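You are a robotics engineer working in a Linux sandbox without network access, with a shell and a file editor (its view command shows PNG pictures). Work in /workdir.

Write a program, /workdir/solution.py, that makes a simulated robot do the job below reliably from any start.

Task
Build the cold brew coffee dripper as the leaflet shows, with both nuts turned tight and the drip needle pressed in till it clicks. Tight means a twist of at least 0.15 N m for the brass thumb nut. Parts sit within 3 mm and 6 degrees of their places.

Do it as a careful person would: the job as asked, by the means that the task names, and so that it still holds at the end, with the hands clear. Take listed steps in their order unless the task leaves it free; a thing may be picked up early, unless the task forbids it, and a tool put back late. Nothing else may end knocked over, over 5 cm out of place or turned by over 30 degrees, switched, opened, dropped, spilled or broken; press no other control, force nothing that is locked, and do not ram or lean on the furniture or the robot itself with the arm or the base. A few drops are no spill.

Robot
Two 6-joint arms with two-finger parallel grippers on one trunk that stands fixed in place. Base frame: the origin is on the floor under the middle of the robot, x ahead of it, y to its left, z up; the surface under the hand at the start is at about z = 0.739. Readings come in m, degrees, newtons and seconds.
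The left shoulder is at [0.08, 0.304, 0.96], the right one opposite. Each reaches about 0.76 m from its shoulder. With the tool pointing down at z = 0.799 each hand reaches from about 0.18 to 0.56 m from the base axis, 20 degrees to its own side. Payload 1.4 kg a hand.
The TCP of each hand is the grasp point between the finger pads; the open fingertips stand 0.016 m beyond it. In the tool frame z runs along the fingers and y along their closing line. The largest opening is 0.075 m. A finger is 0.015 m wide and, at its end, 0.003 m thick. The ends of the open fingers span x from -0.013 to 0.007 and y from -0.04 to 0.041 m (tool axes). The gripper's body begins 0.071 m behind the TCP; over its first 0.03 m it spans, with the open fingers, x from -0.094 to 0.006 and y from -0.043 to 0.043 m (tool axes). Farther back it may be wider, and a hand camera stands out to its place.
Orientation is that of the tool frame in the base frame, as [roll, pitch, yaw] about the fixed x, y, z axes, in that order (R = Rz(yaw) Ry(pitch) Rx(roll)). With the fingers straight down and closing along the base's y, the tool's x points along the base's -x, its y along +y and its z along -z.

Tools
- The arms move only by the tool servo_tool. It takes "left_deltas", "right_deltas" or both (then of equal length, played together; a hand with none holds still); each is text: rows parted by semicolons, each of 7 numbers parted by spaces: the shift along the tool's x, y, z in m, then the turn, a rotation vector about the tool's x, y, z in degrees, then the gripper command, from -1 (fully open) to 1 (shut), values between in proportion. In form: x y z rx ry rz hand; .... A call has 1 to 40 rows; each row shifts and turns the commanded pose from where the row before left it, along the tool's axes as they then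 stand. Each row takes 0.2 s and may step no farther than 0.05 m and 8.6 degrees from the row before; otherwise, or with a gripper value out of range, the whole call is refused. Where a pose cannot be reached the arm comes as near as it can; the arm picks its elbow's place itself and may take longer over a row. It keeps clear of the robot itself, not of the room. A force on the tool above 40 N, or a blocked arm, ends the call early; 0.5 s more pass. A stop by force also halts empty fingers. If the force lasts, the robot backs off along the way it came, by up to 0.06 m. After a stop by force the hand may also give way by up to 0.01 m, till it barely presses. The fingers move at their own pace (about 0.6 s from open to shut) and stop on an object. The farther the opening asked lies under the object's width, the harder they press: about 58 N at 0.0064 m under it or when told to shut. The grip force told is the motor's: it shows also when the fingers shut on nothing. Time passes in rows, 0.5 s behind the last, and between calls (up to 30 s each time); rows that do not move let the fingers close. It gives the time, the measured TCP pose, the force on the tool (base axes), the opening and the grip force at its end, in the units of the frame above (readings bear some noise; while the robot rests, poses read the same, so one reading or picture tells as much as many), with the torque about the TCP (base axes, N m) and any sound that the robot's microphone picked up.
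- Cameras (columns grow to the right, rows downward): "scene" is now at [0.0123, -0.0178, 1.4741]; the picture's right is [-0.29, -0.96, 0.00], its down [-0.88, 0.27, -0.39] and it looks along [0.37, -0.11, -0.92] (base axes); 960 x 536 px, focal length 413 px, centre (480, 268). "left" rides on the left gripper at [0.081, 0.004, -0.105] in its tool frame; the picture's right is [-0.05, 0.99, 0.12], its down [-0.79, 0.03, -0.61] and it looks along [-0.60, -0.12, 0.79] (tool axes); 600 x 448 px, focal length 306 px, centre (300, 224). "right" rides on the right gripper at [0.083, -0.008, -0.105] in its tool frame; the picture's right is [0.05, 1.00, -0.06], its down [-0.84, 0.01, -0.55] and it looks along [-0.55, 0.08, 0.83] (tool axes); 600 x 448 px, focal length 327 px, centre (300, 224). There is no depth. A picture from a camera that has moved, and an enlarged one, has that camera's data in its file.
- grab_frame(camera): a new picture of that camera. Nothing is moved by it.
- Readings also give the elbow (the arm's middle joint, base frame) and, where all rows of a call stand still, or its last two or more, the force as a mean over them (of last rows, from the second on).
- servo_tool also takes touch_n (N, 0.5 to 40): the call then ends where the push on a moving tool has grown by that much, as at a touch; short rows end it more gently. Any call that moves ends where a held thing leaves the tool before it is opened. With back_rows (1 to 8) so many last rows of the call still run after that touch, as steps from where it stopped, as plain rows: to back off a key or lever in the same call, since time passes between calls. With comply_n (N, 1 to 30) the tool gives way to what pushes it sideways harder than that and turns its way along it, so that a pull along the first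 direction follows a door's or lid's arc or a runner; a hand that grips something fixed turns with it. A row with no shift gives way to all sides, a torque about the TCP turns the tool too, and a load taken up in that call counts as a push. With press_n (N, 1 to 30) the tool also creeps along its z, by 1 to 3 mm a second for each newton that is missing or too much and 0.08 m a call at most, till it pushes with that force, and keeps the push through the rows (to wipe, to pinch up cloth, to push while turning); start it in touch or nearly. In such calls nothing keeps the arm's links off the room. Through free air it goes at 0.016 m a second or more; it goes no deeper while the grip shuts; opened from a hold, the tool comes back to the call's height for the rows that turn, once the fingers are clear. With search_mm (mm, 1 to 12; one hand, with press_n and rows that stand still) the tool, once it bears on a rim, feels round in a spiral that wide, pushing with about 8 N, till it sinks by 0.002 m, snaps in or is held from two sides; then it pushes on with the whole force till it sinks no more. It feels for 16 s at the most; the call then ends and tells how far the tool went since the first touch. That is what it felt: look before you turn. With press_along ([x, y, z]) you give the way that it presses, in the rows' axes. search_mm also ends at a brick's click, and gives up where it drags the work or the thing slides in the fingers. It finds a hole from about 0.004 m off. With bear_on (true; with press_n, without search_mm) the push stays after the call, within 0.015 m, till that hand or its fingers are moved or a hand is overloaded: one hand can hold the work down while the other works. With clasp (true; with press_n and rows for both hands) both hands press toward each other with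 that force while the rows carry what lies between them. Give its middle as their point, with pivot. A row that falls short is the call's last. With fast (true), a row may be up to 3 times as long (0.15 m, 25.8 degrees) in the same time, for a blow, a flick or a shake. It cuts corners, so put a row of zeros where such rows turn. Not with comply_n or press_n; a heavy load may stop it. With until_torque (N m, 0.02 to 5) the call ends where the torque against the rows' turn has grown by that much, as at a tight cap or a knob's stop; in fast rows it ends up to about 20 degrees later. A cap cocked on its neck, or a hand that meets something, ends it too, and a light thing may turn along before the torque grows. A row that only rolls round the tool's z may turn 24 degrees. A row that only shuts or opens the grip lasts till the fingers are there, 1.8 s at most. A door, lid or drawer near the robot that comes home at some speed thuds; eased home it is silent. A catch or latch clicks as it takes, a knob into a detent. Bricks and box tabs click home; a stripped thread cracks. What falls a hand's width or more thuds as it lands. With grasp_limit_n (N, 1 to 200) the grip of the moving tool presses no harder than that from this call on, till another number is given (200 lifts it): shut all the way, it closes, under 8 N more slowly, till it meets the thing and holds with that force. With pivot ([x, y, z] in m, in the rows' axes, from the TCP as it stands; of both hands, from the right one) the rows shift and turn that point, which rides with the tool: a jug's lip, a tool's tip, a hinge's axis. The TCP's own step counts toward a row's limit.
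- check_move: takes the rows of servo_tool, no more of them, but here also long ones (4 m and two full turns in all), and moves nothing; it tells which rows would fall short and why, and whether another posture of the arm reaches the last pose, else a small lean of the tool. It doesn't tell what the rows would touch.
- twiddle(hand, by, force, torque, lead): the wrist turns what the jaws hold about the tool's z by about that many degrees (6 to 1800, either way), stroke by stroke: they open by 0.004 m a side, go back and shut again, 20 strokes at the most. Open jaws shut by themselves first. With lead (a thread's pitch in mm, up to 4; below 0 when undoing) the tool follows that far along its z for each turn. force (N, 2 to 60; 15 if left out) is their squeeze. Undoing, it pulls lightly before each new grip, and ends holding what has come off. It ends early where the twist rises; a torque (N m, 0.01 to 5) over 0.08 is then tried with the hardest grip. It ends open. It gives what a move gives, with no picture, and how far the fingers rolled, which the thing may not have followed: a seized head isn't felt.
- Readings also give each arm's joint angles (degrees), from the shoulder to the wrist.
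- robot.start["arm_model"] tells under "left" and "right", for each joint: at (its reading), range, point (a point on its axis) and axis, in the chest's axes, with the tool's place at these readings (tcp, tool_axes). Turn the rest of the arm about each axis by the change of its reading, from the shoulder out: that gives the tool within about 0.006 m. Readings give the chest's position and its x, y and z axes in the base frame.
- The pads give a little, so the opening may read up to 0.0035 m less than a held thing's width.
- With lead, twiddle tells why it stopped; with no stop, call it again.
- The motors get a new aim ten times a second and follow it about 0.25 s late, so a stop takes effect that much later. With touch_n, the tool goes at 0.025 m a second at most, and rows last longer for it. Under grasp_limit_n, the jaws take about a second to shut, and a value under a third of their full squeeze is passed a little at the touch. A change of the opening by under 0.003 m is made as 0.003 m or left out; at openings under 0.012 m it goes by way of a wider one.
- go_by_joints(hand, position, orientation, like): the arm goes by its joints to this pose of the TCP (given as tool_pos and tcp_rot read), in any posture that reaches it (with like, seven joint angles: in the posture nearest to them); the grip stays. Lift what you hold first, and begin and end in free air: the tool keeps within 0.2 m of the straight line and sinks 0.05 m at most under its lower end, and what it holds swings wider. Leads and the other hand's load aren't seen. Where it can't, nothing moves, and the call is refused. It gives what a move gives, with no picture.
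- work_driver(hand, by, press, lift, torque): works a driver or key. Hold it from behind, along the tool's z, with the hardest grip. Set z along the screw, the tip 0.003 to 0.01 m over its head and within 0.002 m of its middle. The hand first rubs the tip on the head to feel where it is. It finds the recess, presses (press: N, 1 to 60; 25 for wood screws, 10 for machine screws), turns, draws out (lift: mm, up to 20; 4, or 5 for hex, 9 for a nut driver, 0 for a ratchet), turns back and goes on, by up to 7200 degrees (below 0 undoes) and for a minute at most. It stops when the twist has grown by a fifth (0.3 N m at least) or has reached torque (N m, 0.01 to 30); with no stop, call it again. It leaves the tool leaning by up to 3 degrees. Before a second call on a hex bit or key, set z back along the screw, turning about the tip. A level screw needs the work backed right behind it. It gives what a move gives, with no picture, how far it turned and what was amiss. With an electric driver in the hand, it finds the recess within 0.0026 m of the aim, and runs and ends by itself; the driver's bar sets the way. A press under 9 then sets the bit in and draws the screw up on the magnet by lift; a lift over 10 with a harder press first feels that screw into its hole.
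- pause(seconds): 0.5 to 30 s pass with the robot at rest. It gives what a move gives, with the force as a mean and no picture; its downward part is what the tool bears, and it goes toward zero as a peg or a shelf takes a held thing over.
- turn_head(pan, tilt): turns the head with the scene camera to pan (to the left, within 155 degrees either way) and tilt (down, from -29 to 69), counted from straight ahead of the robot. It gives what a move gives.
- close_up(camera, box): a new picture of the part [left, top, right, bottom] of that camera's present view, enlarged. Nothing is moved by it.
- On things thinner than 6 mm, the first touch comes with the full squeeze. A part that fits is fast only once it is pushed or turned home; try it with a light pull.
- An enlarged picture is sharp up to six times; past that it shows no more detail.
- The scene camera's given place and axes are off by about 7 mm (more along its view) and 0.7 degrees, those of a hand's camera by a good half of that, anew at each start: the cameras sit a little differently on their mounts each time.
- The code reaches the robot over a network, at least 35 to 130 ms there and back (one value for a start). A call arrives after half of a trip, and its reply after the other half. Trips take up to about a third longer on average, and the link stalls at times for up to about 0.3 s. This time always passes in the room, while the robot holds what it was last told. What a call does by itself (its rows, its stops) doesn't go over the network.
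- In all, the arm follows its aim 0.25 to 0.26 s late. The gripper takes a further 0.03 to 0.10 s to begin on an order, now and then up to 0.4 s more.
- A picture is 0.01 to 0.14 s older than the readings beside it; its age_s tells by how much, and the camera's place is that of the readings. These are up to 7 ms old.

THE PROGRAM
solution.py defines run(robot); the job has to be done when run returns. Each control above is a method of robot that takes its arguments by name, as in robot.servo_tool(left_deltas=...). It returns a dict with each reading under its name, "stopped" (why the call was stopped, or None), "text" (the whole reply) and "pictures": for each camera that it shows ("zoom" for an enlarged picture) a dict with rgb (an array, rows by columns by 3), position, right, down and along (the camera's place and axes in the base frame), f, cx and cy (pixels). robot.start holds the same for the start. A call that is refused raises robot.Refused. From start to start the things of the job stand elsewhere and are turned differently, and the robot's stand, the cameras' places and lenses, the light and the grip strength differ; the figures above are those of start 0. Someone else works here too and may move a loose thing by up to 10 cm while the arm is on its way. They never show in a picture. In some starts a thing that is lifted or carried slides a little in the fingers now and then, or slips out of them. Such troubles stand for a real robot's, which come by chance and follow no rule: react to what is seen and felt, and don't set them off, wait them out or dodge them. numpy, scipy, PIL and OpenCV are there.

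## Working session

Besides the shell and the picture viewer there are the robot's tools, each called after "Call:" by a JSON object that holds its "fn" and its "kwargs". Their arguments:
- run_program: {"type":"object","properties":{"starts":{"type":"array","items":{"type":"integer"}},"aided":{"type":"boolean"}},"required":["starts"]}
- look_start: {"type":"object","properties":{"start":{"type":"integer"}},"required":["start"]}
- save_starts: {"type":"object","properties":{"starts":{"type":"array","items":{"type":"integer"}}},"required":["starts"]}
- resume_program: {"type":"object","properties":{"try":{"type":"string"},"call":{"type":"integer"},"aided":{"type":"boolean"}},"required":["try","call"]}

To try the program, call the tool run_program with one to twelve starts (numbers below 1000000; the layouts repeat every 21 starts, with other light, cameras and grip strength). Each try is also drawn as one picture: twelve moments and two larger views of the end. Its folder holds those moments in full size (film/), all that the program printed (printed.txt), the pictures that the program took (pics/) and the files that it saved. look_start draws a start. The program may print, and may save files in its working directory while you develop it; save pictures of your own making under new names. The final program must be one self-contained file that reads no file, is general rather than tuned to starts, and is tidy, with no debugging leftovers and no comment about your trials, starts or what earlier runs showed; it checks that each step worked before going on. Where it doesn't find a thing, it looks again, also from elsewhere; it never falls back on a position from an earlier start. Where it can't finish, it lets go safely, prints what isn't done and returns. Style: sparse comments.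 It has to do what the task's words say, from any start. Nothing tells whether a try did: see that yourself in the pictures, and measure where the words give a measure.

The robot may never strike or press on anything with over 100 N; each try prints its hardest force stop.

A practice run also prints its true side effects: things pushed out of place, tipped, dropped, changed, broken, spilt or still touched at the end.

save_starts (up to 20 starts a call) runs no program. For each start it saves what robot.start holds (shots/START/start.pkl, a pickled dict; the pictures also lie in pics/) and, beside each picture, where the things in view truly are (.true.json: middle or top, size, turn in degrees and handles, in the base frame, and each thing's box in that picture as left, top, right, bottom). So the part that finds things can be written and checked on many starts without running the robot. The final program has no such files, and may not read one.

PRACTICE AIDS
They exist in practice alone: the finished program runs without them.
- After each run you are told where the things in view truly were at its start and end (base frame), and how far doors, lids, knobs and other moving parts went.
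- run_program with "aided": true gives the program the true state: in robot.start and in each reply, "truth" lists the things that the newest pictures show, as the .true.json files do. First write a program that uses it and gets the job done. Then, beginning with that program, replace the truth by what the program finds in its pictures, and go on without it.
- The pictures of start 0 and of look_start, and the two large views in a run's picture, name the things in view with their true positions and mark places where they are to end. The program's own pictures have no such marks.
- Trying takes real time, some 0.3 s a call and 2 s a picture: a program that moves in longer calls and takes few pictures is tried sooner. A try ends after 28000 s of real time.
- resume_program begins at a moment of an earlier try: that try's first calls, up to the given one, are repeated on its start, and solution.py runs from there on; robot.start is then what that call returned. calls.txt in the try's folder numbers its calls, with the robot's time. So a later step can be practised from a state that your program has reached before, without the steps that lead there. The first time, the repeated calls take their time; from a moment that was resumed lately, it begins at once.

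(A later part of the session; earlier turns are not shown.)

```bash
cd /workdir && ls && wc -l src/*.py exp/*.py tools/*.py
```

```text
exp
pics
runs
shots
solution.py
src
start0
tools
   106 src/a_geom.py
    67 src/b_kin.py
    73 src/c_body.py
   275 src/c_shapes.py
   220 src/d_fit.py
    58 src/dev.py
   274 src/e_world.py
   251 src/f_find.py
   172 src/g_plan.py
    93 src/h_arm.py
   122 src/i_sight.py
   213 src/j_build.py
   164 exp/c_shapes_old.py
    35 exp/cal0.py
    36 exp/cal1.py
    23 exp/col.py
    18 exp/collect.py
    29 exp/det.py
    26 exp/detall.py
    30 exp/feas.py
    42 exp/fing.py
    17 exp/jl.py
    88 exp/lib0.py
     9 exp/main.py
    26 exp/mkw.py
    45 exp/mock.py
    18 exp/ov0.py
    64 exp/prof.py
    29 exp/prof2.py
    20 exp/rect.py
    12 exp/show.py
     8 exp/sv.py
    10 exp/sv2.py
    10 exp/t.py
    10 tools/ed.py
    24 tools/k0.py
    39 tools/lay.py
    14 tools/mont.py
  2770 total
```

```bash
cd /workdir && cat src/a_geom.py src/b_kin.py src/c_shapes.py src/c_body.py
```

```text
from collections import namedtuple
from copy import copy
from functools import cached_property, lru_cache, partial
from itertools import islice

import cv2
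import numpy as np
from scipy.spatial import ConvexHull

UP = np.array([0.0, 0.0, 1.0])
DEG = np.pi / 180
MM = 0.001


# ---------------------------------------------------------------- geometry

def unit(v):
    return v / (np.linalg.norm(v, axis=-1, keepdims=True) + 1e-12)


def norm(v):
    return float(np.linalg.norm(v))


def rot(vec):
    return cv2.Rodrigues(np.asarray(vec, float))[0]


def rotvec(R):
    w = np.array([R[2, 1] - R[1, 2], R[0, 2] - R[2, 0], R[1, 0] - R[0, 1]]) / 2
    sin, cos = norm(w), (np.trace(R) - 1) / 2
    if cos < -0.99:
        return cv2.Rodrigues(np.ascontiguousarray(R))[0].ravel()
    return w * (np.arctan2(sin, cos) / sin if sin > 1e-9 else 1.0)


def about(k, a):
    i, j = (k + 1) % 3, (k + 2) % 3
    R = np.zeros(np.shape(a) + (3, 3))
    R[..., k, k], R[..., i, i], R[..., j, i] = 1, np.cos(a), np.sin(a)
    R[..., j, j], R[..., i, j] = R[..., i, i], -R[..., j, i]
    return R


rx, ry, rz = (partial(about, k) for k in range(3))


def frame(p=(0, 0, 0), R=np.eye(3)):
    p = np.asarray(p, float)
    T = np.zeros((p.shape[:-1] or R.shape[:-2]) + (4, 4))
    T[..., :3, :3], T[..., :3, 3], T[..., 3, 3] = R, p, 1
    return T


def inv(T):
    return frame(-T[:3, :3].T @ T[:3, 3], T[:3, :3].T)


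def apply(T, P):
    return np.asarray(P, float) @ T[:3, :3].T + T[:3, 3]


def shifted(T, d):
    return frame(T[..., :3, 3] + d, T[..., :3, :3])


def raised(T, h):
    return shifted(T, UP * h)


def blend(A, B, t):
    turn = rotvec(A[:3, :3].T @ B[:3, :3])
    return frame(A[:3, 3] + t * (B[:3, 3] - A[:3, 3]), A[:3, :3] @ rot(t * turn))


def gap_between(A, B):
    return norm(A[:3, 3] - B[:3, 3]), norm(rotvec(A[:3, :3].T @ B[:3, :3]))


def wrap(a, period=2 * np.pi):
    return (a + period / 2) % period - period / 2


def yaw_of(T):
    return float(np.arctan2(T[1, 0], T[0, 0]))


def tilt_of(T):
    return float(np.arccos(np.clip(T[2, 2], -1, 1)))


def heading(a):
    return np.array([np.cos(a), np.sin(a), 0.0])


def twist(v):
    return frame(v[:3], rot(v[3:6]))


def scaled(s):
    return np.diag([s, s, s, 1.0])


def note(*a):  # DEV
    import dev  # DEV
    dev.note(*a)  # DEV
from a_geom import *


# ---------------------------------------------------------------- kinematics

SIDE = {'left': 1, 'right': -1}
TOOL_DOWN = np.diag([-1.0, 1.0, -1.0])
WRIST_TO_TCP = np.array([0.044, 0.0, 0.1663])
UPPER_ARM, FOREARM, FOREARM_RISE = 0.264, np.hypot(0.245, 0.06), np.arctan2(0.06, 0.245)
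JOINT_LOW = np.array([-140, -88, 15, -88, -88, -118]) * DEG
JOINT_HIGH = np.array([140, 118, 175, 88, 88, 118]) * DEG


def shoulder(hand):
    return np.array([0.06, 0.3 * SIDE[hand], 0.96])


def bearing(hand, p):
    d = np.asarray(p)[:2] - shoulder(hand)[:2]
    return float(np.arctan2(d[1], d[0]))


def tool_axes(yaw, lean):
    """Fingers leaning from straight down toward the heading `yaw`, closing line level."""
    return rz(yaw) @ ry(-lean) @ TOOL_DOWN


def chain(hand, q):
    """Tool pose, and a point on and the direction of each joint's axis; q may be a stack of postures."""
    q = np.moveaxis(q, -1, 0)
    Z = rz(q[0])
    lift = shoulder(hand) + 0.02 * Z[..., 0]
    elbow = lift + UPPER_ARM * (Z @ ry(q[1]))[..., 2]
    bend = elbow + Z @ ry(q[1] + q[2] - np.pi / 2) @ (0.245, 0, 0.06)
    B = Z @ ry(q[1] + q[2] + q[3] - np.pi)
    wrist = bend - 0.074 * B[..., 2]
    R = B @ rx(q[4]) @ rz(q[5]) @ TOOL_DOWN
    points = np.stack([lift - 0.02 * Z[..., 0], lift, elbow, bend, wrist, wrist], -2)
    axes = np.stack([Z[..., 2], Z[..., 1], Z[..., 1], Z[..., 1], B[..., 0], -R[..., 2]], -2)
    return frame(wrist + R @ WRIST_TO_TCP, R), points, axes


def forward(hand, q):
    return chain(hand, q)[0]


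def inverse(hand, T):
    """Elbow-up joint angles; out of reach, they lie beyond the joints' ends."""
    R = T[..., :3, :3]
    x, y, z = np.moveaxis(T[..., :3, 3] - R @ WRIST_TO_TCP - shoulder(hand), -1, 0)
    q1 = np.arctan2(y, x)
    M = rz(-q1) @ R @ TOOL_DOWN
    pitch = np.arctan2(M[..., 0, 2], M[..., 2, 2])
    q5 = -np.arcsin(np.clip(M[..., 1, 2], -1, 1))
    q6 = np.arctan2(M[..., 1, 0], M[..., 1, 1])
    out = np.hypot(x, y) - 0.02 + 0.074 * np.sin(pitch)
    up = z + 0.074 * np.cos(pitch)
    cos = (out ** 2 + up ** 2 - UPPER_ARM ** 2 - FOREARM ** 2) / (2 * UPPER_ARM * FOREARM)
    fold = np.arccos(np.clip(cos, -1, 1))
    q2 = np.arctan2(out, up) - np.arctan2(FOREARM * np.sin(fold), UPPER_ARM + FOREARM * np.cos(fold))
    q3 = fold + FOREARM_RISE
    return np.stack([q1, q2, q3, pitch + np.pi - q2 - q3, q5, q6], -1)


def leeway(q):
    """How far the joints are from their ends; a nearly straight elbow counts threefold."""
    return np.min(np.minimum((q - JOINT_LOW) / (1, 1, 3, 1, 1, 1), JOINT_HIGH - q), -1)
from b_kin import *


# ---------------------------------------------------------------- shapes

SLACK = 0.05 * MM


class Wall:
    """A convex outline, scaled along an upward profile of (size, height) corners in mm."""

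    def __init__(self, outline, profile, centre=(0, 0), sharp=False):
        self.round = outline is None
        if self.round:
            a = np.arange(48) * np.pi / 24
            outline = np.c_[np.cos(a), np.sin(a)]
        self.outline = np.asarray(outline, float)
        self.profile = np.array(profile, float) * MM
        self.centre = np.array(centre, float) * MM
        self.sharp = sharp
        self.sides = np.roll(self.outline, -1, 0) - self.outline
        self.normals = unit(self.sides[:, ::-1] * (1, -1))
        self.offsets = np.sum(self.normals * self.outline, 1)

    def sizes_at(self, z):
        for (a, z0), (b, z1) in zip(self.profile, self.profile[1:]):
            if z0 < z < z1:
                return a, b
        return None

    def loop(self, size, z, step):
        ends = np.cumsum(np.linalg.norm(self.sides, axis=1))
        count = 4 * max(6, int(ends[-1] * size / step / 4))
        at = (np.arange(count) + 0.5) * ends[-1] / count
        k = np.searchsorted(ends, at)
        along = unit(self.sides[k])
        xy = (self.outline[k] + self.sides[k] - along * (ends[k] - at)[:, None]) * size + self.centre
        return np.c_[xy, np.full(count, z), along, np.zeros(count)]

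    def uprights(self, eye, step):
        """Upright edges: a sharp outline's corners, or else the two contours seen from the eye."""
        found = []
        to_eye = eye[:2] - self.centre
        for (a, z0), (b, z1) in zip(self.profile, self.profile[1:]):
            if z1 - z0 < 2.5 * MM:
                continue
            if self.sharp:
                spots = self.outline
            elif self.round:
                cos = (a + (b - a) * (eye[2] - z0) / (z1 - z0)) / (norm(to_eye) + 1e-9)
                if abs(cos) > 0.97:
                    continue
                angles = np.arctan2(to_eye[1], to_eye[0]) + np.arccos(cos) * np.array([-1, 1])
                spots = np.c_[np.cos(angles), np.sin(angles)]
            else:
                facing = self.normals @ to_eye > self.offsets * a
                spots = self.outline[facing != np.roll(facing, 1)]
            count = max(2, int((z1 - z0) / step))
            t = (np.arange(count)[:, None] + 0.5) / count
            for spot in spots:
                low, high = np.r_[spot * a + self.centre, z0], np.r_[spot * b + self.centre, z1]
                found.append(np.c_[low + t * (high - low), np.tile(unit(high - low), (count, 1))])
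        return found

    def outside(self, xy, size):
        """Signed distance of points from the outline."""
        if self.round:
            return np.linalg.norm(xy - self.centre, axis=-1) - size
        return np.max((xy - self.centre) @ self.normals.T - self.offsets * size, -1)

    def clip(self, start, way, size):
        """The stretch of each line that runs inside the outline."""
        start = start - self.centre
        if not self.round:
            return clip_planes(start, way, self.normals, self.offsets * size - SLACK)
        a, b = np.sum(way * way, 1) + 1e-15, np.sum(start * way, 1)
        root = b * b - a * (np.sum(start * start, 1) - (size - SLACK) ** 2)
        half = np.where(root > 0, np.sqrt(np.abs(root)), -1.0)
        return (-b - half) / a, (-b + half) / a


def clip_planes(start, way, normals, offsets):
    rate = way @ normals.T
    rate[np.abs(rate) < 1e-12] = 1e-12
    t = (offsets - start @ normals.T) / rate
    return np.where(rate < 0, t, -np.inf).max(1), np.where(rate > 0, t, np.inf).min(1)


class Piece:
    """One outer wall less the walls of its holes."""

    def __init__(self, outer, *holes, clear=False, rings=(), step=2 * MM):
        self.outer, self.clear, self.step = outer, clear, step
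        self.walls = (outer,) + holes
        loops = [w.loop(size, z, step) for w in self.walls for size, z in w.profile]
        loops += [outer.loop(outer.profile[-1, 0], z * MM, 2 * step) for z in rings]
        self.loops = np.vstack(loops)
        self.corners = np.vstack([np.c_[outer.outline * size + outer.centre, np.full(len(outer.outline), z)]
                                  for size, z in outer.profile])
        levels = np.unique(np.concatenate([w.profile[:, 1] for w in self.walls]))
        self.slabs = []
        for z0, z1 in zip(levels, levels[1:]):
            z = (z0 + z1) / 2
            self.slabs.append((z0, z1, outer.sizes_at(z), [(h, h.sizes_at(z)) for h in holes if h.sizes_at(z)]))

    def edges(self, eye):
        return np.vstack([self.loops] + [e for w in self.walls for e in w.uprights(eye, self.step)])

    def hides(self, P, eye):
        hidden = np.zeros(len(P), bool)
        way = eye - P
        way[np.abs(way[:, 2]) < 1e-9, 2] = 1e-9
        for z0, z1, sizes, holes in () if self.clear else self.slabs:
            ta, tb = (z0 + SLACK - P[:, 2]) / way[:, 2], (z1 - SLACK - P[:, 2]) / way[:, 2]
            t0, t1 = self.outer.clip(P[:, :2], way[:, :2], min(sizes))
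            t0 = np.maximum(np.maximum(t0, np.minimum(ta, tb)), 0)
            t1 = np.minimum(np.minimum(t1, np.maximum(ta, tb)), 1)
            k = np.flatnonzero((t1 > t0) & ~hidden)
            for hole, widths in holes:
                if len(k):
                    ends = [hole.outside(P[k, :2] + t[k, None] * way[k, :2], max(widths)) for t in (t0, t1)]
                    k = k[np.maximum(*ends) > SLACK]
            hidden[k] = True
        return hidden

    def distance(self, P):
        nearest = np.full(len(P), np.inf)
        for z0, z1, sizes, holes in self.slabs:
            aside = self.outer.outside(P[:, :2], max(sizes))
            for hole, widths in holes:
                aside = np.maximum(aside, -hole.outside(P[:, :2], min(widths)))
            above = np.maximum(z0 - P[:, 2], P[:, 2] - z1)
            nearest = np.minimum(nearest, np.where((aside > 0) & (above > 0), np.hypot(aside, above), np.maximum(aside, above)))
        return nearest


class Solid:
    """The convex hull of corners in mm, with those of its edges that show well."""

    def __init__(self, corners, lines=()):
        self.corners = np.array(corners, float) * MM
        planes = np.unique(ConvexHull(self.corners).equations.round(7), axis=0)
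        self.normals, self.offsets = planes[:, :3], -planes[:, 3]
        rows = [np.zeros((0, 6))]
        for a, b, count in lines:
            a, b, t = np.multiply(a, MM), np.multiply(b, MM), (np.arange(count)[:, None] + 0.5) / count
            rows.append(np.c_[a + t * (b - a), np.tile(unit(b - a), (count, 1))])
        self.lines = np.vstack(rows)

    def edges(self, eye):
        return self.lines

    def hides(self, P, eye):
        t0, t1 = clip_planes(P, eye - P, self.normals, self.offsets - SLACK)
        return np.minimum(t1, 1) > np.maximum(t0, 0)

    def distance(self, P):
        return np.max(P @ self.normals.T - self.offsets, 1)


class Balls:
    def __init__(self, balls):
        self.centres, self.radii = balls[:, :3], balls[:, 3]
        self.corners = np.vstack([self.centres + np.outer(self.radii, 1.8 * d) for d in np.r_[np.eye(3), -np.eye(3)]])

    def hides(self, P, eye):
        way, to = P - eye, self.centres - eye
        length = np.linalg.norm(way, axis=1, keepdims=True)
        along = way @ to.T / length
        return np.any((np.sum(to * to, 1) - along ** 2 < self.radii ** 2) & (along > 0) & (along < length), 1)

    def distance(self, P):
        return np.min(np.linalg.norm(P[:, None] - self.centres, axis=2) - self.radii, 1)


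class Shape:
    """A union of pieces, with its origin in the middle of its foot."""

    def __init__(self, *pieces):
        self.pieces = pieces
        self.corners = np.vstack([p.corners for p in pieces])
        self.low, self.high = self.corners.min(0), self.corners.max(0)
        self.height = self.high[2]
        self.radius = np.linalg.norm(self.corners[:, :2], axis=1).max()
        self.middle = (self.low + self.high) / 2
        self.reach = np.linalg.norm(self.corners - self.middle, axis=1).max()

    def edges(self, eye):
        """Rows of point and direction along every edge."""
        return np.vstack([p.edges(eye) for p in self.pieces])

    def hides(self, P, eye):
        way, to = unit(P - eye), self.middle - eye
        near = np.flatnonzero(to @ to - (way @ to) ** 2 < self.reach ** 2)
        hidden = np.zeros(len(P), bool)
        for piece in self.pieces if len(near) else ():
            hidden[near] |= piece.hides(P[near], eye)
        return hidden

    def distance(self, P):
        return np.min([p.distance(P) for p in self.pieces], 0)

    @cached_property
    def skin(self):
        """Points spread over the surface."""
        counts = np.minimum(np.ceil((self.high - self.low) / (1.5 * MM)).astype(int) + 1, 70)
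        axes = [np.linspace(a, b, n) for a, b, n in zip(self.low, self.high, counts)]
        P = np.stack(np.meshgrid(*axes), -1).reshape(-1, 3)
        P = P[np.random.default_rng(0).permutation(len(P))[:30000]]
        inner = np.all([self.distance(P + d * 1.6 * MM) < 1e-6 for d in np.r_[np.eye(3), -np.eye(3)]], 0)
        P = np.vstack([self.corners, P[(self.distance(P) < 1e-6) & ~inner]])
        return P[np.unique(np.round(P / (10 * MM)), axis=0, return_index=True)[1]]


def turned(*profile):
    return Wall(None, profile)


def square(*profile, x=0):
    return Wall([(1, -1), (1, 1), (-1, 1), (-1, -1)], profile, (x, 0), sharp=True)


def block(length, width, height, y=0):
    outline = np.array([(1, -1), (1, 1), (-1, 1), (-1, -1)]) * (length / 2, width / 2)
    return Piece(Wall(outline, [(1, 0), (1, height)], (0, y), sharp=True), step=4 * MM)


def plate(discs, height, facets):
    a = np.arange(facets) * 2 * np.pi / facets
    points = np.vstack([np.c_[x + r * np.cos(a), y + r * np.sin(a)] for x, y, r in discs])
    return Wall(points[ConvexHull(points).vertices], [(1, 0), (1, height)])


def leaning_sheet(lean):
    def at(y, up):
        return up * np.sin(lean), y, up * np.cos(lean)

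    lines = [(at(-220, up), at(220, up), 50) for up in (0, 312)] + [(at(y, 0), at(y, 312), 40) for y in (-220, 220)]
    lines += [(at(-211, up), at(211, up), 30) for up in (9, 99, 189, 279)]
    lines += [(at(70.3 * k, 99), at(70.3 * k, 279), 14) for k in range(-3, 4)]
    return Solid([p for y in (-220, 220) for p in (at(y, 0), at(y, 312), (175, y, 0))], lines)


SPAN = 72
SHAPES = {
    'base': Shape(Piece(plate([(x, y, 14) for x in (-86, 86) for y in (-48, 48)], 26, 16),
                        turned((30.5, 17), (30.5, 25), (31.5, 26)),
                        *[square((6.3, 12), (6.3, 25), (7.3, 26), x=x) for x in (-SPAN, SPAN)], step=3 * MM)),
    'shelf': Shape(Piece(plate([(0, 0, 36), (SPAN, 0, 17), (-SPAN, 0, 17)], 10, 24),
                         turned((22.5, 0), (22.5, 9), (23.5, 10)),
                         *[square((6.4, 0), (6.4, 9), (7.4, 10), x=x) for x in (-SPAN, SPAN)], step=3 * MM)),
    'cup': Shape(Piece(turned((29, 0), (30, 1), (30, 31.8)), turned((26.6, 4), (26.6, 31), (27.6, 31.8)))),
    'beaker': Shape(Piece(turned((24.2, 0), (26, 2), (26, 84.7)), turned((23, 4), (23, 84.7)),
                          clear=True, rings=(35, 47, 59, 71))),
    'funnel': Shape(Piece(turned((20.4, 0), (22.4, 2), (22.4, 8), (28, 8), (28, 22.7)),
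                          turned((2.7, 0), (2.7, 3), (19.2, 3), (19.2, 11), (25, 15), (25.3, 22.7)))),
    'long': Shape(Piece(square((5, 0), (6, 1), (6, 13), (11, 13), (11, 133), (6, 133), (6, 154), (5, 155)), step=3 * MM)),
    'amber': Shape(Piece(turned((20.2, 0), (22, 2), (22, 28), (27, 28), (27, 62.7)),
                         turned((18.8, 4), (18.8, 31), (24, 34), (24, 62.7)), clear=True)),
    'filter': Shape(Piece(turned((17, 0), (18, 1), (18, 4), (2, 4), (2, 37), (6, 39), (6, 49), (5, 50)))),
    'dish': Shape(Piece(turned((22, 0), (23.4, 1.5), (23.4, 6), (28, 6), (28, 17.7)),
                        turned((20.3, 2.6), (20.3, 9), (25.6, 12), (25.6, 17.7)))),
    'short': Shape(Piece(square((11, 0), (11, 70), (6, 70), (6, 77.5), (5, 78.7))),
                   Piece(turned((3, 78.7), (3, 89), (2, 90)))),
    'nut': Shape(Piece(turned((12.2, 0), (12.2, 11), (9, 15.3)), step=1.5 * MM)),
    'flask': Shape(Piece(turned((20.2, 0), (22, 2), (22, 22), (30, 22), (30, 76.6)),
                         turned((19, 3), (19, 25), (27, 28), (27, 76.6)), clear=True, rings=(35.7, 46, 56.5, 67)),
                   Piece(turned((7.8, 3), (7.8, 16)), turned((3, 3), (3, 12), (6, 16)))),
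    'needle': Shape(Piece(turned((1, 0), (2.5, 2.5), (2.5, 80), (6.3, 80), (6.3, 98), (4.4, 100)))),
    'lid': Shape(Piece(turned((24.8, 0), (26.4, 1.6), (26.4, 6), (30, 6), (30, 15), (29, 16)),
                       turned((9.2, 0), (7.7, 1.4), (7.7, 16)))),
    'rack': Shape(block(220, 60, 18)),
    'rest': Shape(block(190, 11, 15.3, -42), block(190, 11, 15.3, 42), block(11, 73, 6)),
    'leaflet': Shape(leaning_sheet(33 * DEG)),
}
from c_shapes import *


# ---------------------------------------------------------------- the robot's own body

OPEN = 0.075
FINGER_FRONT = 5.3
# Sections of a finger in mm: z, x of its back edge, y of its inner and of its outer face.
FINGER = np.array([(16, -7, 0, 3.2), (2, -19.3, 0, 5.8), (-10, -30.2, 0.3, 8), (-21.6, -40.8, 1, 12.5),
                   (-39.7, -60, 2.2, 19.7), (-54, -96, 3.2, 24.5), (-64, -96, 3.5, 24.5)])
FINGER_LINES = [((5.3, 3.4, 15.2), (5.4, 7.9, -10.2), 14), ((5.4, 7.9, -10.2), (6.1, 22.8, -47.5), 16),
                ((-7.7, 0.4, 14.8), (-16.7, 0.3, 4.8), 4), ((-16.7, 0.3, 4.8), (-44.4, 2.2, -25.5), 16),
                ((5.5, 0.6, 16.3), (5.6, 1.8, 16.4), 3), ((4, 3.8, -52.8), (-12, 3.8, -52.8), 6)]
CROSSBAR = ((7.3, -30, -63.9), (6.1, -15, -62.6), 8)


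def finger_shape(side):
    def section(z, back, inner, outer):
        return [(x, side * y, z) for x in (FINGER_FRONT + 0.7, back - 0.7) for y in (inner - 0.3, outer + 0.7)]
    return Shape(*[Solid(section(*FINGER[a]) + section(*FINGER[b])) for a, b in ((0, 2), (2, 4), (4, 5), (5, 6))])


def finger_outline(hand, gap):
    """The edges of both fingers that the hand's own camera sees."""
    lines = []
    for side in (-1, 1):
        for a, b, count in FINGER_LINES + [CROSSBAR] * (side == SIDE[hand]):
            lines.append((*[(x, side * (y + gap / 2 / MM), z) for x, y, z in (a, b)], count))
    return Shape(Solid(CARRIAGE.corners / MM - (0, 0, 10), lines))


FINGERS = {side: finger_shape(side) for side in (-1, 1)}
CARRIAGE = Shape(Solid([(x, y, z) for x in (-94, 6) for y in (-62, 62) for z in (-92, -63)]))


@lru_cache(None)
def hand_balls(gap_mm):
    """Centres and radii of balls that fill the gripper, in the tool frame."""
    balls = []
    for z in (15, 11, 6, 0, -7, -15, -24, -34, -44, -55):
        back, inner, outer = (np.interp(-z, -FINGER[:, 0], FINGER[:, k]) for k in (1, 2, 3))
        r = (outer - inner) / 2
        for x in np.linspace(FINGER_FRONT - r, back + r, 2 + int((FINGER_FRONT - back - 2 * r) / max(6, 1.3 * r))):
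            balls += [(x, side * (gap_mm / 2 + inner + r), z, r) for side in (-1, 1)]
    balls += [(x, y, -78, 16) for x in (-80, -56, -32, -8) for y in (-36, -12, 12, 36)]
    balls += [(-44, 0, z, 31) for z in (-110, -140, -170, -195)] + [(-70, 0, -102, 22)]
    return np.array(balls) * MM


FINGER_BALLS, LINK_BALLS = len(hand_balls(0)) - 21, 12


def camera_balls(mount):
    """Balls that fill a hand camera and its stalk, in the tool frame."""
    housing = mount[:3, 3] - 0.028 * mount[:3, 2]
    stalk = np.linspace((-0.012, 0, -0.127), housing, 10)[:-1]
    return np.vstack([np.c_[stalk, np.full(len(stalk), 0.008)], np.r_[housing, 0.02]])


def with_radii(centres, radii):
    return np.concatenate([centres, np.broadcast_to(radii, centres.shape[:-1])[..., None]], -1)


def link_balls(points, axes):
    """Balls that fill the wrist, the forearm and the upper arm."""
    lift, elbow, bend, wrist = np.moveaxis(points, -2, 0)[1:5]
    centres = np.stack([wrist + 0.06 * axes[..., 4, :], (bend + wrist) / 2 + 0.04 * axes[..., 4, :],
                        *np.linspace(bend, elbow, 7), *np.linspace(elbow, lift, 6)[1:4]], -2)
    return with_radii(centres, np.r_[0.038, 0.04, np.full(10, 0.046)])


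def moved_balls(T, balls):
    return with_radii(balls[:, :3] @ np.swapaxes(T[..., :3, :3], -1, -2) + T[..., None, :3, 3], balls[:, 3])
```

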